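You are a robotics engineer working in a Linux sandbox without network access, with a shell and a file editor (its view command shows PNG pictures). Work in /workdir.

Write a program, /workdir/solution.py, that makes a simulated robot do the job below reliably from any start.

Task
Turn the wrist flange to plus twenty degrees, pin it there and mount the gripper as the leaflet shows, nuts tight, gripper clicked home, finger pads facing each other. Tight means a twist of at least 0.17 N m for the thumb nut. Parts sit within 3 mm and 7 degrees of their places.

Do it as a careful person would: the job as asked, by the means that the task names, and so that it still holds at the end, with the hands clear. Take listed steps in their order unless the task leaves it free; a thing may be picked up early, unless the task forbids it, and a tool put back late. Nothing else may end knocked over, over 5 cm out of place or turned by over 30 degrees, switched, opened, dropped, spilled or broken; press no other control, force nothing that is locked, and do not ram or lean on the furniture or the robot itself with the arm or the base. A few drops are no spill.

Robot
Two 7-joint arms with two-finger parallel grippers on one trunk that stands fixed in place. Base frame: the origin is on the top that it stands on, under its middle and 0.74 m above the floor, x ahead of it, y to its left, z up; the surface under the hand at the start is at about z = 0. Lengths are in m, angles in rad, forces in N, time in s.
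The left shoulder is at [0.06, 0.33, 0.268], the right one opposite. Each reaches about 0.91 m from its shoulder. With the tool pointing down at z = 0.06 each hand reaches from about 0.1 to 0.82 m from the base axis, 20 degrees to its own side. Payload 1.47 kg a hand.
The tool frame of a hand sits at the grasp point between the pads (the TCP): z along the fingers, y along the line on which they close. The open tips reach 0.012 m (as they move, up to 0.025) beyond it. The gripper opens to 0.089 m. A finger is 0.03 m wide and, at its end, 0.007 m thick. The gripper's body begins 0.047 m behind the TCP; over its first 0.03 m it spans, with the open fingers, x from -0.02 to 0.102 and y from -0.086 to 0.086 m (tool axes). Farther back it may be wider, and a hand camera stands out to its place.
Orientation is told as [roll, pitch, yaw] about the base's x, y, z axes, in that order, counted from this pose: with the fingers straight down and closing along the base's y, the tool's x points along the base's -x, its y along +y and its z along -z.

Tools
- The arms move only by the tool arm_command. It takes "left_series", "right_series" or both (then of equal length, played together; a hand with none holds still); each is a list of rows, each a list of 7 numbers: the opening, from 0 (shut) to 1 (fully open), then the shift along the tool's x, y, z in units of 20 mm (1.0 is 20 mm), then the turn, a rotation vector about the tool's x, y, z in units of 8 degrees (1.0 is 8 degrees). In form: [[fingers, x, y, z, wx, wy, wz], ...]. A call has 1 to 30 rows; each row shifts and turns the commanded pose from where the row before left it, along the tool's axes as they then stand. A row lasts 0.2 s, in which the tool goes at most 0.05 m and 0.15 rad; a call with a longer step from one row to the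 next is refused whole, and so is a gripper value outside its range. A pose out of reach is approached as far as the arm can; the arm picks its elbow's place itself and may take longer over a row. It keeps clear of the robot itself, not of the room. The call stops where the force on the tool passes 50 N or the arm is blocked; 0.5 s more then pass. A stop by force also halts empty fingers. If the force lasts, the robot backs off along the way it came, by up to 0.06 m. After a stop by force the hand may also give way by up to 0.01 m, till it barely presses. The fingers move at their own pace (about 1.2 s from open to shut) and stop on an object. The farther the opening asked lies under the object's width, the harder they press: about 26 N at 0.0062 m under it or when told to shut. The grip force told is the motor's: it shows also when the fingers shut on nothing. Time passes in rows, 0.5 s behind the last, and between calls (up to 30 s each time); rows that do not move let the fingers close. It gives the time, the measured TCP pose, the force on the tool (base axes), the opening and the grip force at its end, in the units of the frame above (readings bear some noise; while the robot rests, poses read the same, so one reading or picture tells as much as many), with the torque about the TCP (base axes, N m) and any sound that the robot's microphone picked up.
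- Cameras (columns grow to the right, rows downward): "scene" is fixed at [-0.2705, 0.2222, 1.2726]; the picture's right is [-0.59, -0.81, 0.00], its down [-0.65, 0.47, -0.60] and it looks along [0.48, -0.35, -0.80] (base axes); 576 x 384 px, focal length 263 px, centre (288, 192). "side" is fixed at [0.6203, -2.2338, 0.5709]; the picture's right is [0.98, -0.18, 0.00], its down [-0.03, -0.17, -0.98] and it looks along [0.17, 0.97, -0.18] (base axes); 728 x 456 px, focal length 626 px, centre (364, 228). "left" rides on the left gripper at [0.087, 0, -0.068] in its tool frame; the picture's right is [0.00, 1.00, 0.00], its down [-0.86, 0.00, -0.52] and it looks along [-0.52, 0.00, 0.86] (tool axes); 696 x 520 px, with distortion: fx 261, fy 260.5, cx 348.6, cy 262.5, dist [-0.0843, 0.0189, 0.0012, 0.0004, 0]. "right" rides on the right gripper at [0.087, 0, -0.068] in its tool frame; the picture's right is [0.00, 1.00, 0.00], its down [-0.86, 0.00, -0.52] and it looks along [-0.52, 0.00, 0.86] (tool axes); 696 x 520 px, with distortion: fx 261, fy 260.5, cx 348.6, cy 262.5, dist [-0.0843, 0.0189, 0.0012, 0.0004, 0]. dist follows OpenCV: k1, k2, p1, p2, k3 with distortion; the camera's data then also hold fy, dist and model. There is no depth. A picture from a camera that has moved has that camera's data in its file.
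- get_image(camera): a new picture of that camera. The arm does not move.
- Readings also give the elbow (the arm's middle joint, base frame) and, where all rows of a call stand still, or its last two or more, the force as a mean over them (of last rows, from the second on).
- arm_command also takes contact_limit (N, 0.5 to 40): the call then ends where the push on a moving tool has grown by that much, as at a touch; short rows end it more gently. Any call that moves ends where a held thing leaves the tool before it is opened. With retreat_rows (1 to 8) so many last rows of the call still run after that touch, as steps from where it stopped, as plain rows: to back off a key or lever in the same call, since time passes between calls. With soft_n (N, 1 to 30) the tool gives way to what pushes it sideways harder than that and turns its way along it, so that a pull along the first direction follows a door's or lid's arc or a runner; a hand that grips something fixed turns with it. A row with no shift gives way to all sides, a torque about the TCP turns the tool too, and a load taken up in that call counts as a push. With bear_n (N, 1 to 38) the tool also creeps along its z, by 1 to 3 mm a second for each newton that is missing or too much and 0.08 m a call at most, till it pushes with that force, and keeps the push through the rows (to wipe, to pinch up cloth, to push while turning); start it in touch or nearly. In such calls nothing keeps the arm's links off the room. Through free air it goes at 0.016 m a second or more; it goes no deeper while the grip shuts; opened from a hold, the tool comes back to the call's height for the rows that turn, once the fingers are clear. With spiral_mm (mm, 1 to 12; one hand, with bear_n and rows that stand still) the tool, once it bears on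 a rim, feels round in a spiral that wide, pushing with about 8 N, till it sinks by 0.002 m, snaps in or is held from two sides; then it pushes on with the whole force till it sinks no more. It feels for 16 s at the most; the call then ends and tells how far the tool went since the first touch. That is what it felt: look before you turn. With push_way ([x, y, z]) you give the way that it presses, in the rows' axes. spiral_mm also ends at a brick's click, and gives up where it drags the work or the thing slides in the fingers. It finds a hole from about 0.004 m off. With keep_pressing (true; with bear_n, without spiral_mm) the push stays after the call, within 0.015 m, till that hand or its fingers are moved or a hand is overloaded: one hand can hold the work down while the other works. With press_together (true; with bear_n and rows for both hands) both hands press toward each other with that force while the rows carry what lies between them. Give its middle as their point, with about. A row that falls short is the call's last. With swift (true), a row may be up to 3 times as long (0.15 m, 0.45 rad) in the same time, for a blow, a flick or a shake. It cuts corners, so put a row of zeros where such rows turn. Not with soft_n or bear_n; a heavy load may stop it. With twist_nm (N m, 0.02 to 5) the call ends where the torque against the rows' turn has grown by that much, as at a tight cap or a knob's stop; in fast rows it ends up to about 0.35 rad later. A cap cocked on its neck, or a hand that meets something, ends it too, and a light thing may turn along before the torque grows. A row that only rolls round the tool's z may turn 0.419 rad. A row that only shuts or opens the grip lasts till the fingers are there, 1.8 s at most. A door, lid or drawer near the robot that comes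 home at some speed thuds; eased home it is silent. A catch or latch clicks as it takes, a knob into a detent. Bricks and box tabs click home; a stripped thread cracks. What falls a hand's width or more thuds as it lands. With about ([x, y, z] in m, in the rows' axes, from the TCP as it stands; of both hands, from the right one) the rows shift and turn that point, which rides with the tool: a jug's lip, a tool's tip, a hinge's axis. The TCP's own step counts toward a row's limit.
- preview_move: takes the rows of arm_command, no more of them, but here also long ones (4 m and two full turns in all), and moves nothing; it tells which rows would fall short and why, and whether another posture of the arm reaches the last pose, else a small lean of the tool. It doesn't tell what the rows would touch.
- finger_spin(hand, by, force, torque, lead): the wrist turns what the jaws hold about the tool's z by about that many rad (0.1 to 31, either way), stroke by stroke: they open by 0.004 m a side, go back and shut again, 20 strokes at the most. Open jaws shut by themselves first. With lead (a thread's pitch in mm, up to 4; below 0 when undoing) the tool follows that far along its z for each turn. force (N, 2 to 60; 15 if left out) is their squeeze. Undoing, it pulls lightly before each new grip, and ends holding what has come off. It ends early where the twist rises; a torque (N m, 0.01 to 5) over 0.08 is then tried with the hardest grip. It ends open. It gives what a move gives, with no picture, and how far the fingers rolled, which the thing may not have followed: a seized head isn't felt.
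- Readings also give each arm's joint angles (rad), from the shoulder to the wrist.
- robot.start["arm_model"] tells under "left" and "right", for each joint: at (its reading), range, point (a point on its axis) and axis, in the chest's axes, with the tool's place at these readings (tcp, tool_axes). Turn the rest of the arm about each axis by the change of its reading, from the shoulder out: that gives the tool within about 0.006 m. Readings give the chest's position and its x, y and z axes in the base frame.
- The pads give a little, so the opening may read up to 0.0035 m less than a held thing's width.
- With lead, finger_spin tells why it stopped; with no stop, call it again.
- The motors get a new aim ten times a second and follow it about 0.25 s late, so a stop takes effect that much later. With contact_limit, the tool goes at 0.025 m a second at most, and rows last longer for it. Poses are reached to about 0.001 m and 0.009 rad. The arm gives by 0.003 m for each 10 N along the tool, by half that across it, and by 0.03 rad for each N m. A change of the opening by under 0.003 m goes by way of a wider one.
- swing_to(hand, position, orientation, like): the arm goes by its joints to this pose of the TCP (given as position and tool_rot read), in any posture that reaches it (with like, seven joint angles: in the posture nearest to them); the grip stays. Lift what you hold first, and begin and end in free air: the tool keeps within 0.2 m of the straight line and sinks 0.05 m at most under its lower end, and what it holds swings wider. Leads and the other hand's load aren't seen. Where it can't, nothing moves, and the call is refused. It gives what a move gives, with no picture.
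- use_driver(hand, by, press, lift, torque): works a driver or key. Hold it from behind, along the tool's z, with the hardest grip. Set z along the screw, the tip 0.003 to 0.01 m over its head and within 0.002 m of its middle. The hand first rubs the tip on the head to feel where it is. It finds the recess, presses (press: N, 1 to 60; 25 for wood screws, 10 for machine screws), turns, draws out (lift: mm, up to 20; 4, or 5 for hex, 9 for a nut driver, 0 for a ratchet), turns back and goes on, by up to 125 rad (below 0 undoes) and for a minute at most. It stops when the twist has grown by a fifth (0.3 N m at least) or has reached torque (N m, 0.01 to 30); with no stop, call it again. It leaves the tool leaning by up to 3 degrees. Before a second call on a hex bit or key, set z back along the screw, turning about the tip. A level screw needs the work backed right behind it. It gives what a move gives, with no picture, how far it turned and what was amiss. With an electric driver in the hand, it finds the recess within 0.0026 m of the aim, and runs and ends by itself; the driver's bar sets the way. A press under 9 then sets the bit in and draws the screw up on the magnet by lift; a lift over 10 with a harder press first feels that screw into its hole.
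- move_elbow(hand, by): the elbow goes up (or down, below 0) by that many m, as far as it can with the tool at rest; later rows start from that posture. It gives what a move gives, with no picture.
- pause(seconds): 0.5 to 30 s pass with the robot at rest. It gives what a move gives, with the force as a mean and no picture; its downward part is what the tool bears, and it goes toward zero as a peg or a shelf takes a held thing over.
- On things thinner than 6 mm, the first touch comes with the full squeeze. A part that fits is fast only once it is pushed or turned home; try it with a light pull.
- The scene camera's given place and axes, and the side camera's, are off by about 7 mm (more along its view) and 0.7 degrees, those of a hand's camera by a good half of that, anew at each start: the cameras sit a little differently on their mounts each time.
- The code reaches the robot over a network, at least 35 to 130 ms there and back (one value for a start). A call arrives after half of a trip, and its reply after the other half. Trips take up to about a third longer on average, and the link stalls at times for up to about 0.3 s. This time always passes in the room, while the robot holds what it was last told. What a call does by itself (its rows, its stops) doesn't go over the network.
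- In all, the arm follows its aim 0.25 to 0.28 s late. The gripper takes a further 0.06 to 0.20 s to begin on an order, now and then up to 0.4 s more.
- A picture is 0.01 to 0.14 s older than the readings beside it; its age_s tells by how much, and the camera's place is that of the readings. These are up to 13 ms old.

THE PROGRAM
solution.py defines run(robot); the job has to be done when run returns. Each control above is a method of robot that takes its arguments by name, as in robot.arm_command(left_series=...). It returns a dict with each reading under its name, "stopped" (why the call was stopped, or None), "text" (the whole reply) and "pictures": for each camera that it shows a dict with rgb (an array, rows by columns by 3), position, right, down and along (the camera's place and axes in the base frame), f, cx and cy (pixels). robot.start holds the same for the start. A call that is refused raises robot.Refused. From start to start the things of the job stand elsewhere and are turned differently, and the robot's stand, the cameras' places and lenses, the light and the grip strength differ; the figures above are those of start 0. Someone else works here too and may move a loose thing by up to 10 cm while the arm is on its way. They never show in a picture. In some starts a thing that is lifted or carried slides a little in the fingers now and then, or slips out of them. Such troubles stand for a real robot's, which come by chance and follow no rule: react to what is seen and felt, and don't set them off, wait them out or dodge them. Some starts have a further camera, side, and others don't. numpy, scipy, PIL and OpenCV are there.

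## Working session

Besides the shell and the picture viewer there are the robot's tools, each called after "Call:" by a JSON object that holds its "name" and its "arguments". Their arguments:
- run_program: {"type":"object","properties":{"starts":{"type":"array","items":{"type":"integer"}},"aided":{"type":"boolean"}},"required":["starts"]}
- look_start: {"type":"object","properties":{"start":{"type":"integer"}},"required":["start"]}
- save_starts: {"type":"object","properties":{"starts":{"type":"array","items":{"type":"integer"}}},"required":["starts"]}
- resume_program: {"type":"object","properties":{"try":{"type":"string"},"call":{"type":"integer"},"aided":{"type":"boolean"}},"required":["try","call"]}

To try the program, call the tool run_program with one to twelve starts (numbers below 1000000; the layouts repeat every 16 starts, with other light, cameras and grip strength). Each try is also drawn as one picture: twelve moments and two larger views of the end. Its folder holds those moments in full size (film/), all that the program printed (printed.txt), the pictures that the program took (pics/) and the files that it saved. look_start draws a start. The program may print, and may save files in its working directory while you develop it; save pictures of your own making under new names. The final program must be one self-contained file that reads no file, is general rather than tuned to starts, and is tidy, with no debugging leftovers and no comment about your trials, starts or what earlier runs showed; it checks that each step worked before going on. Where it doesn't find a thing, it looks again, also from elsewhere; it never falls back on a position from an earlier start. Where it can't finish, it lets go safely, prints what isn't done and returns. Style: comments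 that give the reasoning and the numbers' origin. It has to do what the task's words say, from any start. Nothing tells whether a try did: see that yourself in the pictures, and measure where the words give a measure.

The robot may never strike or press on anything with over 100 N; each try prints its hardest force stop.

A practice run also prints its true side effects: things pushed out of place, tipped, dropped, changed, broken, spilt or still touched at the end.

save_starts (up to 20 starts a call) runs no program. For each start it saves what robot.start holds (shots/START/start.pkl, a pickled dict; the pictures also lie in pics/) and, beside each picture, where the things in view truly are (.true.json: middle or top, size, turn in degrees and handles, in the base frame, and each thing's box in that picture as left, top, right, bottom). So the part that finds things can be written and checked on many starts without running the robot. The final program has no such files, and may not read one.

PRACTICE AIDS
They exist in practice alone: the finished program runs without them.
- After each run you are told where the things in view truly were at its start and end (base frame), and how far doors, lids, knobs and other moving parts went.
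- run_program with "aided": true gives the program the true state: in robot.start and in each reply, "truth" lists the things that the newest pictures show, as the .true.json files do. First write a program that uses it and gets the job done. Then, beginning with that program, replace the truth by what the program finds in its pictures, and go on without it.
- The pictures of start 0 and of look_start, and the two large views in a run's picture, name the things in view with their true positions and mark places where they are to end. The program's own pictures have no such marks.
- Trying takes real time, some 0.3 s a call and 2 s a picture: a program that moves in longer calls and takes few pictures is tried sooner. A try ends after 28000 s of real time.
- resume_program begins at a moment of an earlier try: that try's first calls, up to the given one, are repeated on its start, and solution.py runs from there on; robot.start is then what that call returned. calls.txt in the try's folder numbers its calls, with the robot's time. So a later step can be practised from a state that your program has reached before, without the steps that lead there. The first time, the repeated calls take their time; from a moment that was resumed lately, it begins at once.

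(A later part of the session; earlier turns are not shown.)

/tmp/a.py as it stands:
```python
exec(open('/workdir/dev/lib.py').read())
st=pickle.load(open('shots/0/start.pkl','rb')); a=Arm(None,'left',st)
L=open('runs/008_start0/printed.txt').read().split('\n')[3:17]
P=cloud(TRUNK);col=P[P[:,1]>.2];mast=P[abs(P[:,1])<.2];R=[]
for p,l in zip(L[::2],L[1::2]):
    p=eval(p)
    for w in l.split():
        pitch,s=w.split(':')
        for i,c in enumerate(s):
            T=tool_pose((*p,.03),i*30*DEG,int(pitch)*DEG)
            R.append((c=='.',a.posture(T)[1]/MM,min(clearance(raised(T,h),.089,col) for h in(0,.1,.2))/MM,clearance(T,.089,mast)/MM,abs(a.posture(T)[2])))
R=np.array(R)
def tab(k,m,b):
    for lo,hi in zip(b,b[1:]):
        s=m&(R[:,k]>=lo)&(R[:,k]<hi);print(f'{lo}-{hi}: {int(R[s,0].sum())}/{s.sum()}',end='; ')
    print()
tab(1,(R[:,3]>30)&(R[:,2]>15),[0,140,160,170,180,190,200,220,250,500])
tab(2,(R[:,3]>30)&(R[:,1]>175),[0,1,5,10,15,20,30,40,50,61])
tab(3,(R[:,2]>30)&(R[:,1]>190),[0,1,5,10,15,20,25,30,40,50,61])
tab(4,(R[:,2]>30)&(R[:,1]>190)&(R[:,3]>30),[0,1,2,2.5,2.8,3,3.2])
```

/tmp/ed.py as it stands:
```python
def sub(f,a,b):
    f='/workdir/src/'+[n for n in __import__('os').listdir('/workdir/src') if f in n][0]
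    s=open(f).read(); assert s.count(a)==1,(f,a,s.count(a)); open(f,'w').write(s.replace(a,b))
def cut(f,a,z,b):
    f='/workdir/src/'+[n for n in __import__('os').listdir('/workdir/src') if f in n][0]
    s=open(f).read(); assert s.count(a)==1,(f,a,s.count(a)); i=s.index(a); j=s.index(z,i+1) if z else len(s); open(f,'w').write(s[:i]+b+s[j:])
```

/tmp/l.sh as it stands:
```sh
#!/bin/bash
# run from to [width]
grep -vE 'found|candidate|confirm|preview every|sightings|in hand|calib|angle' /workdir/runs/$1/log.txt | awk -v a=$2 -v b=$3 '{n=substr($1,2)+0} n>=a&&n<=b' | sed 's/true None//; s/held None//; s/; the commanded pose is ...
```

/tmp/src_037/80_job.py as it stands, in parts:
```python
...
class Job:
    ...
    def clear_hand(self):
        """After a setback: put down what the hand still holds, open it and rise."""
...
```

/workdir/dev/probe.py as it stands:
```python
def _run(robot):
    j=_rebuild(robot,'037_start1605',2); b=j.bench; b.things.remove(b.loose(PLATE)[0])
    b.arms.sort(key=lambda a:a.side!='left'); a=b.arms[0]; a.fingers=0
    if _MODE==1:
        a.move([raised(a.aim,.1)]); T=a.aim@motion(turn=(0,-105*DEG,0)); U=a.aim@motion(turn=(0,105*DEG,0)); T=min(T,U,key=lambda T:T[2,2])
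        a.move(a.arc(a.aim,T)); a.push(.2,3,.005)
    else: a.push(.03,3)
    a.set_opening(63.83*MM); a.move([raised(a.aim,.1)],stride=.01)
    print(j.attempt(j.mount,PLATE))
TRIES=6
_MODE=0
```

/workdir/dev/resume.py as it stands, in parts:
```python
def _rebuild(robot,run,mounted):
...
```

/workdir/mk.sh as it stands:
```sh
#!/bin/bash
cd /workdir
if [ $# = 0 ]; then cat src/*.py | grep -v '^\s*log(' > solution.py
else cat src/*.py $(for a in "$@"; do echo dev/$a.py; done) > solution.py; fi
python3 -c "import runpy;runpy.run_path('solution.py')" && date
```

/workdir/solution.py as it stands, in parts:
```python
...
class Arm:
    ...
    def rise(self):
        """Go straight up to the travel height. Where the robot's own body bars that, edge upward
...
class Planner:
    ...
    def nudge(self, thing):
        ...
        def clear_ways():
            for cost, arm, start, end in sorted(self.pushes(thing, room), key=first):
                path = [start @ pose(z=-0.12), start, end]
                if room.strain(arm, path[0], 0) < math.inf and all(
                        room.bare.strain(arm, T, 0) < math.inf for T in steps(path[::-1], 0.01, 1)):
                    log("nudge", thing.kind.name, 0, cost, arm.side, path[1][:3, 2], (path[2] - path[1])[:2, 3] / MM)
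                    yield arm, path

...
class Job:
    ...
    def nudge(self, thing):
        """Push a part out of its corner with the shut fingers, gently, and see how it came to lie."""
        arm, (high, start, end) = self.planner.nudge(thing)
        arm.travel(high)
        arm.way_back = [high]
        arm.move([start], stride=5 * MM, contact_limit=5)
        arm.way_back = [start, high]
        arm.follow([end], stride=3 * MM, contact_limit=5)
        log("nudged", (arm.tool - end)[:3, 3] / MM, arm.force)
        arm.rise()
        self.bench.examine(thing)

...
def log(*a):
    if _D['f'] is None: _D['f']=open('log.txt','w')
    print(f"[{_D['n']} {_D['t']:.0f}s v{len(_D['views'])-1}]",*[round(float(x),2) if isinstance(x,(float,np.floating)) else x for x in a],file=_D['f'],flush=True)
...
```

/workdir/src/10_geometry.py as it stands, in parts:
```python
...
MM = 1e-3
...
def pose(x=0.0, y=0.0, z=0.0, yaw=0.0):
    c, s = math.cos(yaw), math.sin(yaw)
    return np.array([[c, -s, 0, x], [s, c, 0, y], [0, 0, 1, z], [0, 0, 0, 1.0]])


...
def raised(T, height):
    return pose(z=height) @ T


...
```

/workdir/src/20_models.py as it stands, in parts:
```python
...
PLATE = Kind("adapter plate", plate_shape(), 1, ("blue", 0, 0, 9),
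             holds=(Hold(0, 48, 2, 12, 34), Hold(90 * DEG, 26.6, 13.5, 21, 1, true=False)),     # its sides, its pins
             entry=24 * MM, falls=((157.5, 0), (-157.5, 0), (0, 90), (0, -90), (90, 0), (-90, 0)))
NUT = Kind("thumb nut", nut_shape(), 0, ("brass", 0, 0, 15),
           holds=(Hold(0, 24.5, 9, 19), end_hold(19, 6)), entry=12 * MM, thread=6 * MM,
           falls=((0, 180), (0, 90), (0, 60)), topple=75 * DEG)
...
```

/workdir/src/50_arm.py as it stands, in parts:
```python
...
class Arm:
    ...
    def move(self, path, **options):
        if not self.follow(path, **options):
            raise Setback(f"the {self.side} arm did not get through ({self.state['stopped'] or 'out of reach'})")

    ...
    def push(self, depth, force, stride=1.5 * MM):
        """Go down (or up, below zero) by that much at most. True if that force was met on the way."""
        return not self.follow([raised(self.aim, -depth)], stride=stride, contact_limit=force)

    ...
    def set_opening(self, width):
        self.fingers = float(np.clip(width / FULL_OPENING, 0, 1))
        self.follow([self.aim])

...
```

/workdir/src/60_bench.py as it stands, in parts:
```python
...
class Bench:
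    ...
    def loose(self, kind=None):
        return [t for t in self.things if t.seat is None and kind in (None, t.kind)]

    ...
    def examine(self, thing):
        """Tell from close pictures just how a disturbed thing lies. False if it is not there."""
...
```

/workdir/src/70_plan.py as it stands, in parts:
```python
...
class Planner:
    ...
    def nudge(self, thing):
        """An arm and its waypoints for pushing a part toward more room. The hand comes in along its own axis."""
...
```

Call:
{"name": "resume_program", "arguments": {"try": "037_start1605", "call": 304, "aided": true}}

```text
start 1605: the program ran to its end; ended at 864 s after 82 calls; force stops 0; side effects: none; picture: runs/039_start1605/film.png
truly, at the start (base frame, m): index pin middle [0.368, 0.178, 0.024], turned 86.0 degrees; dowel middle [0.271, 0.183, 0.033], turned -96.0 degrees; adapter plate middle [0.34, 0.317, 0.011], turned 94.0 degrees; gripper finger middle [0.27, -0.199, 0.024], turned 169.0 degrees; gripper finger middle [0.402, -0.113, 0.024], turned 164.0 degrees; thumb nut middle [0.083, 0.063, 0.01], turned 11.0 degrees; thumb nut middle [0.12, 0.11, 0.01], turned 159.0 degrees; air gripper middle [0.362, 0.059, 0.03], turned -61.0 degrees; wrist flange middle [0.227, 0.06, 0.102], turned to -0.0 degrees (shut -45.0, open 45.0); leaflet middle [0.546, 0.096, 0.133], turned -92.0 degrees; pin block middle [0.274, 0.203, 0.015], turned -96.0 degrees
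truly, at the end (base frame, m): index pin middle [0.177, 0.041, 0.109], turned 58.0 degrees; dowel middle [0.243, 0.065, 0.11], turned -40.0 degrees; adapter plate middle [0.229, 0.06, 0.12], turned -70.0 degrees; gripper finger middle [0.27, -0.199, 0.024], turned 169.0 degrees; gripper finger middle [0.402, -0.113, 0.024], turned 164.0 degrees; thumb nut middle [0.083, 0.063, 0.01], turned 11.0 degrees; thumb nut middle [0.12, 0.11, 0.01], turned 159.0 degrees; air gripper middle [0.362, 0.059, 0.03], turned -61.0 degrees; wrist flange middle [0.227, 0.059, 0.102], turned to 20.4 degrees (shut -45.0, open 45.0); pin block middle [0.273, 0.203, 0.015], turned -97.0 degrees; leaflet middle [0.546, 0.096, 0.133], turned -92.0 degrees
truly, parts that move: wrist flange turns from -45 (shut) to 45 (open) degrees: -0 at the start, -0 to 20.4 on the way, 20.4 at the end
Setback: the adapter plate had to be set down for another grip.
True
```

```bash
cd /workdir; /tmp/l.sh 039_start1605 0 90 200; sed -i 's/^_MODE=0/_MODE=1/' dev/probe.py; ./mk.sh debug resume probe
```

```text
[31 765s v28] examine adapter plate [0.38, 0.37, 0.37, 0.33, 0.34, 0.84, 0.83] [297.9 395.92 24. ] [0. 1. 0.] true [0.4 0.2 0. ] y0 t90
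[31 765s v28] plan adapter plate 4 left 10.79 twist 0.58 -2.09 lean 30.0 60.0 open 38.6 3.2 False
[41 785s v30] gripped 27.8 28.2 26.6 [ 0.4 -0.7 0.9] [0.41 0.94 0.5 ] [-1.14 0.09 0.54 2.59 0.31 0.93 0.38]
[58 820s v34] examine adapter plate [0.86, 0.47, 0.49, 0.24, 0.24, 0.32, 0.33] [316.35 374.03 0. ] [0. 0. 1.] true [ 0.6 -0. 0.5] y0 t0
[58 820s v34] SETBACK the adapter plate had to be set down for another grip [-1.13 -0.8 1.15 2.89 0.95 0.93 1.24]
[59 829s v34] plan adapter plate 5 left 3.53 twist 0.35 -0.21 lean 0.08 0.08 open 60.0 0.29 True
[68 841s v36] gripped 27.8 47.9 48.0 [-1. 0.5 0. ] [0.24 0.64 0.48] [-0.69 -0.24 0.64 2.98 0.4 0.38 0.09]
[74 850s v38] gap adapter plate [-0.58 -0.42 30.6 ] [-0.4 0.3 -1.8] [] true [-0.5 -1.2 30.3] y-0 t1 held [ 0.1 -0.8 -0.3] y-0 t1
[75 852s v38] gap adapter plate [ 0.22 -0.72 22.5 ] [ 0.4 1.4 -0.4] [] true [ 0.5 -1.2 22.3] y-0 t1 held [ 0.3 -0.5 -0.2] y-0 t1
[76 856s v38] > the left tool went since the first touch: [0.0001, 0.0013, -0.0227] | stopped in row 3 (left hand): it sank and bears again, or is held from two sides
[82 863s v40] inspect adapter plate [-0.82 0.21 0.67] 0.16 0.89 true [-0.5 -0.2 0.3] y-0 t0
[82 863s v40] real 383.92 cpu 60.37
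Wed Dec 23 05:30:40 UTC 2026
```

Call:
{"name": "resume_program", "arguments": {"try": "037_start1605", "call": 304, "aided": true}}

```text
start 1605: the program ran to its end; ended at 1094 s after 169 calls; force stops 0; side effects: none; picture: runs/040_start1605/film.png
truly, at the start (base frame, m): index pin middle [0.368, 0.178, 0.024], turned 86.0 degrees; dowel middle [0.271, 0.183, 0.033], turned -96.0 degrees; adapter plate middle [0.34, 0.317, 0.011], turned 94.0 degrees; gripper finger middle [0.27, -0.199, 0.024], turned 169.0 degrees; gripper finger middle [0.402, -0.113, 0.024], turned 164.0 degrees; thumb nut middle [0.083, 0.063, 0.01], turned 11.0 degrees; thumb nut middle [0.12, 0.11, 0.01], turned 159.0 degrees; air gripper middle [0.362, 0.059, 0.03], turned -61.0 degrees; wrist flange middle [0.227, 0.06, 0.102], turned to -0.0 degrees (shut -45.0, open 45.0); leaflet middle [0.546, 0.096, 0.133], turned -92.0 degrees; pin block middle [0.274, 0.203, 0.015], turned -96.0 degrees
truly, at the end (base frame, m): index pin middle [0.177, 0.041, 0.109], turned 58.0 degrees; dowel middle [0.243, 0.065, 0.11], turned -39.0 degrees; adapter plate middle [0.23, 0.059, 0.12], turned -70.0 degrees; gripper finger middle [0.27, -0.199, 0.024], turned 169.0 degrees; gripper finger middle [0.402, -0.113, 0.024], turned 164.0 degrees; thumb nut middle [0.083, 0.063, 0.01], turned 11.0 degrees; thumb nut middle [0.12, 0.11, 0.01], turned 159.0 degrees; air gripper middle [0.362, 0.059, 0.03], turned -61.0 degrees; wrist flange middle [0.227, 0.059, 0.102], turned to 20.2 degrees (shut -45.0, open 45.0); pin block middle [0.273, 0.203, 0.015], turned -97.0 degrees; leaflet middle [0.546, 0.096, 0.133], turned -92.0 degrees
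truly, parts that move: wrist flange turns from -45 (shut) to 45 (open) degrees: -0 at the start, -0 to 20.2 on the way, 20.2 at the end
Setback: the left arm did not get through (stopped in row 21 (left hand): the held thing left the tool; the commanded pose is now the measured one).
Setback: the adapter plate had to be set down for another grip.
Setback: the left arm did not get through (stopped in row 22 (left hand): the held thing left the tool; the commanded pose is now the measured one).
True
```

```bash
cd /workdir; /tmp/l.sh 040_start1605 0 190 200
```

```text
[33 763s v28] examine adapter plate [0.49, 0.86, 0.88, 0.21, 0.22, 0.36, 0.33, 0.7] [297.83 394.98 20.28] [ 0. -0.38 -0.92] true [ 0.9 -0.4 0.4] y0 t158
[33 763s v28] plan adapter plate 60 left 11.97 twist -0.88 -2.08 lean 22.5 67.5 open 63.83 0.43 False
[43 794s v30] gripped 27.5 49.1 48.0 [-0.2 1.1 -0.1] [-0.58 -0.36 0.29] [-0.46 -0.11 0.42 2.83 -0.45 0.68 -0.59]
[46 801s v31] > stopped in row 21 (left hand): the held thing left the tool
[46 801s v31] SETBACK the left arm did not get through (stopped in row 21 (left hand): the held thing left the tool) [ 0.09 -0.12 -1.2 2.85 0.97 1.25 -2.78]
[47 804s v31] LOST [([0.352, 0.348, 0.011], -76.0, 158, -0.008)]
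[75 884s v42] examine adapter plate [0.5, 0.85, 0.88, 0.2, 0.19, 0.33, 0.33, 0.49] [347.27 347.12 20.28] [ 0. -0.38 -0.92] true [ 0.8 -0.1 0.4] y-0 t158
[75 884s v42] plan adapter plate 60 left 12.01 twist -1.07 -2.08 lean 22.5 67.5 open 63.83 0.43 False
[85 911s v44] gripped 27.3 48.5 48.0 [-0.3 1.3 1.3] [ 0.27 -0.19 -0.71] [-0.79 -0.01 0.93 2.73 -0.6 0.66 -0.65]
[102 943s v48] examine adapter plate [0.22, 0.24, 0.24, 0.79, 0.8, 0.33, 0.34] [305.81 379.58 45. ] [1. 0. 0.] true [ 0.1 -0.3 0. ] y-144 t90
[102 943s v48] SETBACK the adapter plate had to be set down for another grip [-1.41 -1.46 1.21 2.81 1.19 1.58 0.98]
[103 950s v48] plan adapter plate 7 left 7.24 twist 2.47 -0.12 lean 0.08 90.0 open 60.0 0.59 True
[112 965s v50] gripped 27.7 47.9 48.0 [ 0.3 0. -0.4] [ 0.26 -1.27 0.28] [-1.1 -0.6 1.16 2.89 0.89 0.73 1.86]
[115 972s v51] > heard: thud | stopped in row 22 (left hand): the held thing left the tool
[115 972s v51] SETBACK the left arm did not get through (stopped in row 22 (left hand): the held thing left the tool) [-0.58 -0.41 0.82 2.38 0.88 1.32 1.08]
[116 974s v51] LOST [([0.277, 0.318, 0.011], 128.0, 0, 0.0)]
[145 1051s v62] examine adapter plate [0.84, 0.54, 0.54, 0.22, 0.23, 0.3, 0.31] [276.21 318.68 0. ] [0. 0. 1.] true [ 0.8 -0.7 0.5] y0 t0
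[145 1051s v62] plan adapter plate 10 left 3.87 twist 2.28 -0.21 lean 0.08 0.08 open 60.0 0.29 True
[155 1070s v64] gripped 27.0 48.2 48.0 [ 0. -0.3 1. ] [-0.52 0.15 1.08] [-0.25 -0.41 0.48 3.12 0.46 0.43 2. ]
[162 1081s v66] gap adapter plate [-0.05 -0.51 30.4 ] [ 0. -0.1 -0.8] ['thud'] true [ 0.5 -0.2 30.3] y-0 t0 held [ 0.5 0.3 -0.1] y0 t0
[163 1086s v66] gap adapter plate [ 0.95 -0.81 -0.1 ] [-0.5 0.1 -1.2] ['thud'] true [ 0.5 -1.2 0.3] y-0 t0 held [-0.4 -0.4 0.4] y-0 t0
[169 1094s v68] inspect adapter plate [ 0.19 -0.51 0.58] 0.15 0.89 true [ 0.5 -1.2 0.3] y-0 t0
[169 1094s v68] real 610.15 cpu 125.83
```

```bash
cd /workdir; cat > dev/probe.py <<'E'
def _run(robot):
    j=_rebuild(robot,'037_start1605',2); b=j.bench; t=b.loose(PLATE)[0]
    b.arms.sort(key=lambda a:a.side!='left'); a=b.arms[0]; a.fingers=0
    a.push(.03,3)
    a.set_opening(63.83*MM); a.move([raised(a.aim,.1)],stride=.01)
    t.pose=pose(.309,.409,0); b.examine(t)
    for thing in (t,max(b.loose(NUT),key=lambda t:t.pose[0,3])):
        try: j.nudge(thing)
        except Setback as e: print(e); j.clear_hand()
E
./mk.sh debug resume probe
```

```text
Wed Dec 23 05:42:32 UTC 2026
```

Call:
{"name": "resume_program", "arguments": {"try": "037_start1605", "call": 304, "aided": true}}

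```text
start 1605: the program ran to its end; ended at 815 s after 46 calls; force stops 0; side effects: none; picture: runs/041_start1605/film.png
truly, at the start (base frame, m): index pin middle [0.368, 0.178, 0.024], turned 86.0 degrees; dowel middle [0.271, 0.183, 0.033], turned -96.0 degrees; adapter plate middle [0.34, 0.317, 0.011], turned 94.0 degrees; gripper finger middle [0.27, -0.199, 0.024], turned 169.0 degrees; gripper finger middle [0.402, -0.113, 0.024], turned 164.0 degrees; thumb nut middle [0.083, 0.063, 0.01], turned 11.0 degrees; thumb nut middle [0.12, 0.11, 0.01], turned 159.0 degrees; air gripper middle [0.362, 0.059, 0.03], turned -61.0 degrees; wrist flange middle [0.227, 0.06, 0.102], turned to -0.0 degrees (shut -45.0, open 45.0); leaflet middle [0.546, 0.096, 0.133], turned -92.0 degrees; pin block middle [0.274, 0.203, 0.015], turned -96.0 degrees
truly, at the end (base frame, m): index pin middle [0.177, 0.041, 0.109], turned 58.0 degrees; dowel middle [0.243, 0.065, 0.11], turned -40.0 degrees; adapter plate middle [0.289, 0.37, 0.011], turned 179.0 degrees; gripper finger middle [0.27, -0.199, 0.024], turned 169.0 degrees; gripper finger middle [0.402, -0.113, 0.024], turned 164.0 degrees; thumb nut middle [0.083, 0.063, 0.01], turned 11.0 degrees; thumb nut middle [0.083, 0.113, 0.01], turned 156.0 degrees; air gripper middle [0.362, 0.059, 0.03], turned -61.0 degrees; wrist flange middle [0.227, 0.059, 0.102], turned to 20.2 degrees (shut -45.0, open 45.0); pin block middle [0.273, 0.203, 0.015], turned -97.0 degrees; leaflet middle [0.546, 0.096, 0.133], turned -92.0 degrees
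truly, parts that move: wrist flange turns from -45 (shut) to 45 (open) degrees: -0 at the start, -0 to 20.2 on the way, 20.2 at the end
```

```bash
cd /workdir; /tmp/l.sh 041_start1605 0 190 200; python3 - <<'E'
exec(open('/tmp/ed.py').read())
sub('plan','for cost, arm, start, end in sorted(self.pushes','for _, arm, start, end in sorted(self.pushes')
sub('plan','log("nudge", thing.kind.name, 0, cost, arm.side','log("nudge", thing.kind.name, arm.side')
E
./mk.sh; awk 'length>120' solution.py; python3 -m pyflakes solution.py 2>&1 | head; grep -n "log(\|peek\|truth\|off(" solution.py; cat src/30_view.py src/40_find.py
```

```text
[13 701s v20] examine adapter plate [0.85, 0.51, 0.51, 0.2, 0.19, 0.36, 0.35, 0.29] [288.52 400.64 0. ] [0. 0. 1.] true [ 0.5 -0.6 0.5] y-0 t0
[13 701s v20] nudge adapter plate 0 -24.1 left [ 0.04 -0.04 -1. ] [ 0. -40.]
[18 736s v20] nudged [-1.63 2.47 -0.12] [-0.1 0.4 -0.7]
[29 760s v23] examine adapter plate [0.49, 0.39, 0.41, 0.21, 0.22, 0.3, 0.29, 0.26, 0.48, 0.75] [288.09 370.82 1.08] [0. 0. 1.] true [ 0.9 -0.8 -0.6] y-180 t0
[29 760s v23] nudge thumb nut 0 -19.52 left [ 0.6 -0.02 -0.8 ] [-40. 0.]
[35 795s v23] nudged [-0.41 1.75 -0.71] [-0.1 -0.5 1.3]
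[46 815s v26] examine thumb nut [0.07, 0.11, 0.25, 0.25, -0.04, -0.03] [ 84.93 118.68 6.98] [-0.87 0. 0.5 ] true [-10.1 -5. -1.7] y0 t0
[46 815s v26] real 210.47 cpu 50.35
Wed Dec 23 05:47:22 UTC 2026
python3.13: No module named pyflakes
665:    red, green, blue = np.moveaxis(np.log(sample(cv2.GaussianBlur(image, (0, 0), 0.8), pixels) + 15), -1, 0)

# --------------------------------------------------------------------------------------------
# Pictures, and fitting shapes to their edges
# --------------------------------------------------------------------------------------------

def sample(image, pixels):
    """Bilinear values of an image at an array of (column, row) places."""
    flat = pixels.reshape(-1, 2).astype(np.float32)
    rows = -(-len(flat) // 1024)                # remap takes no map longer than 32767 a side
    grid = np.zeros((max(rows, 1) * 1024, 2), np.float32)
    grid[:len(flat)] = flat
    values = cv2.remap(image, grid.reshape(-1, 1024, 2), None, cv2.INTER_LINEAR,
                       borderMode=cv2.BORDER_REPLICATE)
    return values.reshape(len(grid), -1)[:len(flat)].reshape(pixels.shape[:-1] + image.shape[2:])


class Mount:
    """A hand camera's place on its tool: as the robot tells it, and how far that is off."""

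    def __init__(self):
        self.readings = []
        self.told = np.eye(4)
        self.error = np.eye(4)

    def note(self, camera_in_tool):
        """The tool's angles read noisier than the camera's, so their relation is averaged."""
        self.readings.append(camera_in_tool)
        self.told = np.mean(self.readings, 0)
        self.told[:3, :3] = Rotation.from_matrix(self.told[:3, :3]).as_matrix()


class View:
    """One picture of a hand camera."""

    def __init__(self, picture, mount, tool, opening):
        self.mount, self.opening = mount, opening
        axes = np.c_[picture["right"], picture["down"], picture["along"]]
        self.told = motion(picture["position"], Rotation.from_matrix(axes).as_rotvec())
        mount.note(inverse(tool) @ self.told)
        self.focal = np.array([picture["f"], picture.get("fy", picture["f"])])
        self.centre = np.array([picture["cx"], picture["cy"]]) - 0.5      # counted from pixel middles
        self.distortion = picture.get("dist", np.zeros(5))
        self.raw = np.asarray(picture["rgb"], np.uint8)
        self.size = np.array(self.raw.shape[1::-1])
        self.hand = hand_outline(opening)
        self.before = None      # an earlier picture from about the same place, if there is one
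        self.parts = []         # in such a one, the loose parts as (shape, pose)

    @property
    def camera(self):
        return self.told @ self.mount.error

    @property
    def tool(self):
        return self.told @ inverse(self.mount.told)

    def pixels(self, local):
        """Where points given in the camera's axes show (OpenCV's lens model)."""
        k1, k2, p1, p2, k3 = self.distortion
        depth = np.maximum(local[..., 2], 1e-3)
        x, y = local[..., 0] / depth, local[..., 1] / depth
        r2 = x * x + y * y
        gain = 1 + r2 * (k1 + r2 * (k2 + r2 * k3))
        return np.stack([x * gain + 2 * p1 * x * y + p2 * (r2 + 2 * x * x),
                         y * gain + 2 * p2 * x * y + p1 * (r2 + 2 * y * y)], -1) * self.focal + self.centre

    def project(self, points):
        return self.pixels(apply(inverse(self.camera), points))

    def sees(self, points, blockers=(), margin=1.5 * MM):
        """Which points lie in the picture, behind neither the hand nor a (shape, pose) given."""
        at = self.project(points)
        seen = ((at > 4) & (at < self.size - 5)).all(-1)
        for shape, T in [(self.hand, self.tool), *blockers]:
            back = inverse(T)
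            seen[seen] = ~shape.hides(apply(back, points[seen]), apply(back, self.camera[:3, 3]), margin)
        return seen


def window(view, pixels):
    """The piece of the picture round those pixels, wide enough to filter, and their places in it."""
    flat = pixels.reshape(-1, 2)
    low = np.clip(flat.min(0, initial=math.inf) - 6, 0, view.size - 8).astype(int)
    high = np.clip(flat.max(0, initial=0) + 8, low + 8, view.size).astype(int)
    return view.raw[low[1]:high[1], low[0]:high[0]].astype(np.float32), pixels - low


def slopes(image):
    """A smoothed picture and its slopes across and down. The root evens out dark and bright edges;
    it is scaled to keep the slopes of mid grey."""
    tone = cv2.GaussianBlur(np.sqrt(image + 30) * 24, (0, 0), 0.8)
    return tone, cv2.Sobel(tone, -1, 1, 0) / 8, cv2.Sobel(tone, -1, 0, 1) / 8


def edge_strength(view, pixels, normals, looks):
    """How clearly the picture shows, at each pixel, an edge that runs square to its normal."""
    image, pixels = window(view, pixels)
    tone, across, down = slopes(image)
    nx, ny = normals[..., :1], normals[..., 1:]
    gx, gy = sample(across, pixels), sample(down, pixels)
    strength = (norm(gx * nx + gy * ny) - 0.5 * norm(gy * nx - gx * ny)) / math.sqrt(3)
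    if (looks > STEP).any():
        xx, xy, yy = (sample(cv2.Sobel(tone, -1, *order), pixels) / 4 for order in ((2, 0), (1, 1), (0, 2)))
        bend = (xx * nx * nx + 2 * xy * nx * ny + yy * ny * ny).mean(-1)
        strength = np.where(looks == DARK_LINE, bend, np.where(looks == BRIGHT_LINE, -bend, strength))
    return strength


def edges_in_view(view, shape, T, blockers=()):
    """A posed shape's visible edge points: in its own axes, as pixels, their normals and looks."""
    points, directions, looks = shape.edges_seen_from(apply(inverse(T), view.camera[:3, 3]))
    seen = view.sees(apply(T, points), blockers)
    points, directions = points[seen], directions[seen]
    pixels = view.project(apply(T, points))
    along = unit(view.project(apply(T, points + 0.1 * MM * directions)) - pixels)
    return points, pixels, along[:, ::-1] * (1, -1), looks[seen]


FAINT_EDGE = 2.0    # grey levels per pixel: above the grain, below a steel edge against the table


def nearest_edges(view, pixels, normals, looks, reach):
    """Offset along each normal to the likeliest edge within reach, and a trust from 0 to 1."""
    steps = np.arange(-reach - 0.5, reach + 0.75, 0.5)
    profile = edge_strength(view, pixels[:, None] + steps[:, None] * normals[:, None],
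                            normals[:, None], looks[:, None])
    before, here, after = profile[:, :-2], profile[:, 1:-1], profile[:, 2:]
    peaks = np.where((here >= before) & (here > after), np.maximum(here - FAINT_EDGE / 2, 0), 0)
    best = np.arange(len(pixels)), (np.sqrt(peaks) * np.exp(-(steps[1:-1] / reach) ** 2)).argmax(1)
    curve = np.minimum(before[best] - 2 * here[best] + after[best], -1e-6)
    vertex = np.clip(0.25 * (before[best] - after[best]) / curve, -0.5, 0.5)     # of the parabola through the peak
    offsets = steps[1:-1][best[1]] + vertex
    return offsets, peaks[best] ** 2 / (peaks[best] ** 2 + FAINT_EDGE ** 2)


def fit(scene, spread, reaches=(6, 4, 3, 2, 1.5, 1.5)):
    """Fit parameters to picture edges by robust Gauss-Newton steps with a shrinking search.

    scene(x) lists (view, shape, pose, blockers); x starts at zero and is expected within spread
    of it; the reaches of the search are in pixels. Returns x and the share of the shapes' visible
    edges that the pictures confirm.
    """
    spread = np.asarray(spread, float)
    x, support = np.zeros(len(spread)), 0.0
    for reach in reaches:
        matches, offsets, trusts = [], [], []
        for view, shape, T, blockers in scene(x):
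            points, pixels, normals, looks = edges_in_view(view, shape, T, blockers)
            offset, trust = nearest_edges(view, pixels, normals, looks, reach)
            matches.append((points, pixels, normals))
            offsets.append(offset)
            trusts.append(trust)
        offsets, trusts = np.concatenate(offsets), np.concatenate(trusts)
        if len(offsets) < 12:
            return x, 0.0
        jacobian = np.array([
            np.concatenate([((view.project(apply(T, points)) - pixels) * normals).sum(1)
                            for (view, _, T, _), (points, pixels, normals) in zip(scene(x + nudge), matches)])
            for nudge in np.diag(spread) * 0.01]).T / 0.01
        step = np.zeros(len(x))
        for _ in range(6):
            weights = trusts / (1 + ((offsets - jacobian @ step) / (0.3 * reach)) ** 2)
            step = np.linalg.solve((jacobian.T * weights) @ jacobian + np.eye(len(x)),
                                   (jacobian.T * weights) @ offsets - x / spread)
        x = x + step * spread
        support = np.mean(trusts * np.exp(-(offsets - jacobian @ step) ** 2 / 2))
    scene(x)
    return x, float(support)


# --------------------------------------------------------------------------------------------
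# Finding things
# --------------------------------------------------------------------------------------------

CELL = 4 * MM
# The table within the arms' reach, as a grid of points.
GROUND = np.stack(np.meshgrid(np.arange(-0.07, 0.76, CELL), np.arange(-0.6, 0.6, CELL), 0, indexing="ij"), -1)[:, :, 0]


def shades(view, pixels):
    """How blue, how green and how light the picture is at those pixels, as logarithms."""
    image, pixels = window(view, pixels)
    red, green, blue = np.moveaxis(np.log(sample(cv2.GaussianBlur(image, (0, 0), 0.8), pixels) + 15), -1, 0)
    return np.stack([blue - red, green - (red + blue) / 2, (red + green + blue) / 3], -1)


@functools.lru_cache(maxsize=20)
def table_shade(view):
    """Of all large faces in view the table is the bluest: paper, steel and floor are warmer."""
    points = GROUND[::4, ::4].reshape(-1, 3)
    found = shades(view, view.project(points[view.sees(points)]))
    return np.median(found[found[:, 0] > np.percentile(found[:, 0], 85) - 0.12], 0)


def tints(view, pixels):
    """Shades measured against the table's, which takes out the camera's exposure and colour cast."""
    return shades(view, pixels) - table_shade(view)


def shows(colour, tint):
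    """From 0 to 1, how well tints pass for a colour; "any" stands for all but the table's. Each
    threshold spans the gap between the tints of that paint, lit or shaded, and of its neighbours."""
    blue, green, light = np.moveaxis(tint, -1, 0)
    hue = green / np.maximum(-blue, 0.1)    # about -0.35 for red, -0.05 for orange, 0.2 for brass
    if colour == "red":
        return ramp(-blue, 0.35, 0.65) * ramp(-hue, 0.16, 0.26)
    if colour == "orange":
        return ramp(-blue, 0.45, 0.75) * ramp(hue, -0.26, -0.16) * ramp(hue, 0.24, 0.1)
    if colour == "blue":
        return ramp(blue, 0.15, 0.35)
    if colour == "black":
        return ramp(-light, 0.1, 0.55) * ramp(abs(blue + 0.15), 0.5, 0.3)
    foreign = np.max([ramp(abs(blue), 0.07, 0.18), ramp(abs(green), 0.05, 0.12),
                      ramp(-light, 0.4, 0.7), ramp(light, 0.28, 0.45)], 0)
    if colour == "brass":                   # its glare is nearly white
        return np.maximum(ramp(-blue, 0.33, 0.55) * ramp(hue, 0.02, 0.1), 0.6 * foreign * ramp(light, 0.15, 0.4))
    if colour == "paper":
        return ramp(-blue, 0.12, 0.25) * ramp(light, -0.3, -0.1)
    if colour in ("steel", "shiny"):
        grey = foreign * ramp(abs(blue + 0.2), 0.35, 0.22)
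        return grey * ramp(light, -0.9, -0.45) if colour == "steel" else grey
    return foreign


def novelty(view, points):
    """From 0 to 1, how much a picture differs at those points from the earlier one. This tells a
    fallen steel part from the steel of the stand. All counts as new where a loose part was."""
    before = view.before
    if before is None:
        return np.ones(len(points))
    slack = 1.5 * np.array([[0, 0], [1, 0], [0, 1], [-1, 0], [0, -1]])[:, None]     # pixels
    change = tints(view, view.project(points)) - tints(before, before.project(points) + slack)
    return np.where(before.sees(points, before.parts), ramp(norm(change * (2, 2, 1)).min(0), 0.05, 0.2), 1)


def likeness(shape, T, views, blockers, reach=1.5):
    """From 0 to 1, how well the pictures show the shape at that pose, by colours and by edges.
    None if it lies out of their sight."""
    colours, edges = [], []
    for view in views:
        points, paint, facing = shape.skin_seen_from(apply(inverse(T), view.camera[:3, 3]))
        weights = facing * view.sees(apply(T, points), blockers)
        if weights.sum() > 0.4 * facing.sum():
            tint = tints(view, view.project(apply(T, points)))
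            shares = weights / weights.sum() * novelty(view, apply(T, points))
            colours.append(sum(shows(c, tint[paint == c]) @ shares[paint == c] for c in set(paint)))
            offsets, trusts = nearest_edges(view, *edges_in_view(view, shape, T, blockers)[1:], reach)
            edges += list(trusts * np.exp(-(offsets / reach) ** 2))
    return math.sqrt(np.mean(colours) * np.mean(edges)) if edges else None


def slide_to_edges(shape, T, views, blockers, reaches=(5, 4, 3, 2, 1.5, 1.5), turn=10 * DEG):
    """The pose, shifted and turned on what it rests on, that the pictures' edges confirm best."""
    middle = apply(T, shape.corners.mean(0))

    def moved(x):
        return about(middle, pose(x[0], x[1], 0, x[2])) @ T

    x, _ = fit(lambda x: [(view, shape, moved(x), blockers) for view in views], [5 * MM, 5 * MM, turn], reaches)
    return moved(x)


def lean_to_edges(shape, T, views, blockers):
    """The pose that the pictures' edges confirm best if the thing may also be propped up on something."""
    middle = apply(T, shape.corners.mean(0))

    def moved(x):
        return about(middle, motion(x[:3], x[3:])) @ T

    x, _ = fit(lambda x: [(view, shape, moved(x), blockers) for view in views],
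               [4 * MM] * 3 + [10 * DEG] * 3, (9, 9, 6, 6, 4, 3, 2, 1.5, 1.5))
    return moved(x)


def plan_view(views, height, colour, blockers):
    """A map of the level at that height: how consistently the pictures show each cell in the
    colour, and as something other than the table. Only what truly lies there does so in all."""
    points = GROUND + (0, 0, height)
    totals = np.zeros((3, *GROUND.shape[:2]), np.float32)
    for view in views:
        coarse = points[::2, ::2]
        seen = view.sees(coarse.reshape(-1, 3), blockers, 4 * MM).reshape(coarse.shape[:2])
        seen = ndimage.minimum_filter(seen.repeat(2, 0).repeat(2, 1), 2, origin=-1)[:len(points), :points.shape[1]]
        tint = tints(view, view.project(points[seen]))
        totals[:, seen] += [shows("any", tint) * novelty(view, points[seen]), shows(colour, tint), np.ones(len(tint))]
    occupied, coloured = totals[:2] / (totals[2] + 0.7)     # a cell that few pictures show counts for less
    return occupied ** 2 * coloured


def edge_maps(view):
    """For eight directions, whether an edge runs that way within a pixel or two (0 to 255)."""
    _, across, down = slopes(view.raw.astype(np.float32))
    maps = []
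    for angle in np.arange(8) * math.pi / 8:
        c, s = math.cos(angle), math.sin(angle)
        strength = np.maximum(norm(across * c + down * s) - norm(down * c - across * s), 0)
        maps.append(cv2.GaussianBlur(255 * strength ** 2 / (strength ** 2 + 12 * FAINT_EDGE ** 2), (0, 0), 1))
    return np.array(maps, np.uint8)


def rough_likeness(shape, T, shifts, views):
    """A quick likeness, from a few points of the shape, for each of many level shifts of it."""
    colours, edges = np.zeros((2, len(shifts)))
    for view in views:
        def shifted(points):
            at = view.project(apply(T, points)[:, None] + np.eye(3, k=-1) * MM)
            return at[:, :1] + shifts / MM @ (at[:, 1:] - at[:, :1])

        eye = apply(inverse(T), view.camera[:3, 3])
        points, paint, facing = (a[::len(a) // 50 + 1] for a in shape.skin_seen_from(eye))
        tint = tints(view, shifted(points))
        colours += sum(facing[paint == c] @ shows(c, tint[paint == c]) for c in set(paint)) / facing.sum()
        points, directions, _ = (a[::len(a) // 70 + 1] for a in shape.edges_seen_from(eye))
        along = view.project(apply(T, points + MM * directions)) - view.project(apply(T, points))
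        sector = np.round(np.arctan2(along[:, :1], -along[:, 1:]) * 8 / math.pi).astype(int) % 8
        at = np.clip(shifted(points) + 0.5, 0, view.size - 1).astype(int)
        edges += edge_maps(view)[sector, at[..., 1], at[..., 0]].mean(0)
    return colours * edges


def best_pose(kind, rest, place, views, blockers):
    """The likeliest pose, with its likeness, of a thing whose key point is near the place."""
    place = np.r_[place[:2], apply(rest, kind.key_point)[2]]
    views = sorted((view for view in views if view.sees(place[None], blockers)[0]),
                   key=lambda view: norm(view.camera[:3, 3] - place))[:6]
    centred = pose(*-apply(rest, kind.key_point)[:2]) @ rest
    radius = norm(apply(centred, kind.shape.corners)[:, :2]).max()
    span = np.arange(-8, 9) * np.clip(radius / 7, 1.5 * MM, 3 * MM)
    shifts = np.array(list(itertools.product(span, span)))
    # Turns that move the rim by 6 mm at most; a round thing on its end needs only one.
    symmetry = kind.symmetry if abs(rest[2, 2]) > 0.999 else 1
    guesses = []
    for yaw in np.arange(0, 2 * math.pi / symmetry, min(6 * MM / radius, 15 * DEG)) if symmetry else [0.0]:
        T = pose(*place[:2], 0, yaw) @ centred
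        scores = rough_likeness(kind.shape, T, shifts, views)
        guesses.append((scores.max(), pose(*shifts[scores.argmax()]) @ T))
    poses = [slide_to_edges(kind.shape, T, views, blockers) for _, T in sorted(guesses, key=first)[-3:] if views]
    return max([(0, rest)] + [(likeness(kind.shape, T, views, blockers) or 0, T) for T in poses], key=first)


def ledge(blockers, points, level):
    """Under which of the points there is something to rest on at that level."""
    under = points * (1, 1, 0) + (0, 0, level - 2 * MM)
    return np.any([shape.contains(apply(inverse(T), under)) for shape, T in blockers
                   if shape not in (TRUNK, EASEL)] + [np.full(points.shape[:-1], level < MM)], 0)


def candidates(kind, rests, level, views, blockers):
    """Yields (likeness, pose) for the few blobs in the plan view that suit the kind best."""
    rests = [raised(rest, level) for rest in rests]
    height = np.median([apply(rest, kind.key_point)[2] for rest in rests])
    blobs = plan_view(views, height, kind.key[0], blockers)
    blobs *= ndimage.binary_dilation(ledge(blockers, GROUND, level), iterations=3)
    for shape, T in blockers:
        blobs[shape.contains(apply(inverse(T), GROUND + (0, 0, level + 6 * MM)), 2 * MM)] = 0
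    # Streaks and patches longer than the thing, such as the table's rim, are taken off.
    size = 2 * norm(kind.shape.corners - kind.key_point).max()
    cells = round(size / CELL)
    blobs = cv2.GaussianBlur(blobs, (0, 0), 1.2)
    blobs = np.minimum(ndimage.white_tophat(blobs, (1, cells)), ndimage.white_tophat(blobs, (cells, 1)))
    for _ in range(4):
        if blobs.max() < 0.05:
            return
        near = norm(GROUND - GROUND.reshape(-1, 3)[blobs.argmax()]) < 0.8 * size
        own = ndimage.binary_propagation(blobs == blobs.max(), mask=near & (blobs > 0.5 * blobs.max()))
        yield max((best_pose(kind, rest, GROUND[own].mean(0), views, blockers) for rest in rests), key=first)
        blobs[ndimage.binary_dilation(own, iterations=3)] = 0


# Glare and shadows hide some of a thing's colour and edges, which leaves it a likeness of 0.6 to
# 0.9. Clutter matches about half of either at most, the bare table under a third.
DOUBTFUL, LIKELY, CERTAIN = 0.35, 0.5, 0.68


def search(kind, views, blockers):
    """The pose of one thing of the kind that stands on the table, or None."""
    best = (LIKELY, None)
    for found in candidates(kind, kind.rests[:1], 0, views, blockers):
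        log("  candidate", kind.name, found[0], found[1][:3, 3] / MM, yaw_of(found[1]) / DEG, found[1][2, 2])
        best = max(best, found, key=first)
        if best[0] > CERTAIN:
            break
    return best[1]


def find_easel(views, blockers):
    """The easel's pose, from the straight edge, as long as it is wide, where its paper begins."""
    paper = np.sqrt(plan_view(views, 4 * MM, "paper", blockers))
    span = np.arange(-60, 61) * CELL
    patch = np.stack(np.meshgrid(span, span, 0, indexing="ij"), -1)[:, :, 0]
    guesses = []
    for yaw in np.arange(-60, 61) * DEG:
        x, y, _ = np.moveaxis(apply(pose(yaw=-yaw), patch), -1, 0)
        step = cv2.filter2D(paper, -1, np.clip(x / CELL, -1, 1) * np.exp(-(x / 0.02) ** 2) * (abs(y) < 0.21))
        guesses.append((step.max(), pose(*GROUND.reshape(-1, 3)[step.argmax()], yaw)))
    return slide_to_edges(EASEL, max(guesses, key=first)[1], views, blockers, (8, 5, 3), 2 * DEG)
```

```bash
cd /workdir; python3 - <<'E'
exec(open('/tmp/ed.py').read())
sub('job','''        arm.rise()
        self.bench.examine(thing)''','''        thing.pose = pose(*(arm.aim - start)[:2, 3]) @ thing.pose
        arm.rise()
        self.bench.examine(thing)''')
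E
./mk.sh; cat > /tmp/lint.py <<'E'
import ast,re,builtins,symtable
s=open('/workdir/solution.py').read(); t=ast.parse(s)
for f in ast.walk(t):
    if isinstance(f,ast.FunctionDef):
        st={n.id for n in ast.walk(f) if isinstance(n,ast.Name) and isinstance(n.ctx,ast.Store)}|{a.arg for a in f.args.args}
        ld={n.id for n in ast.walk(f) if isinstance(n,ast.Name) and isinstance(n.ctx,ast.Load)}
        u=st-ld-{'_','self'}
        if u: print('unused in',f.name,u)
names=[n.name for n in ast.walk(t) if isinstance(n,(ast.FunctionDef,ast.ClassDef))]+[x.id for n in t.body if isinstance(n,ast.Assign) for x in ast.walk(n) if isinstance(x,ast.Name) and isinstance(x.ctx,ast.Store)]
for n in set(names):
    if len(re.findall(r'\b'+n+r'\b',s))<2 and n!='run': print('unused',n)
g={}; exec(s,g)
def walk(tb):
    for y in tb.get_symbols():
        if y.is_global() and y.is_referenced() and y.get_name() not in g and not hasattr(builtins,y.get_name()): print('undefined',y.get_name(),tb.get_name())
    for c in tb.get_children(): walk(c)
walk(symtable.symtable(s,'s','exec'))
print(len(s.splitlines()),'lines; long:',[i for i,l in enumerate(s.splitlines()) if len(l)>120])
E
python3 /tmp/lint.py; grep -n -i -E "start [0-9]|trial|earlier run|debug|todo" solution.py; rm -rf /tmp/src_042; cp -r src /tmp/src_042
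```

```text
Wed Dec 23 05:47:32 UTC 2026
undefined side top
2105 lines; long: []
```

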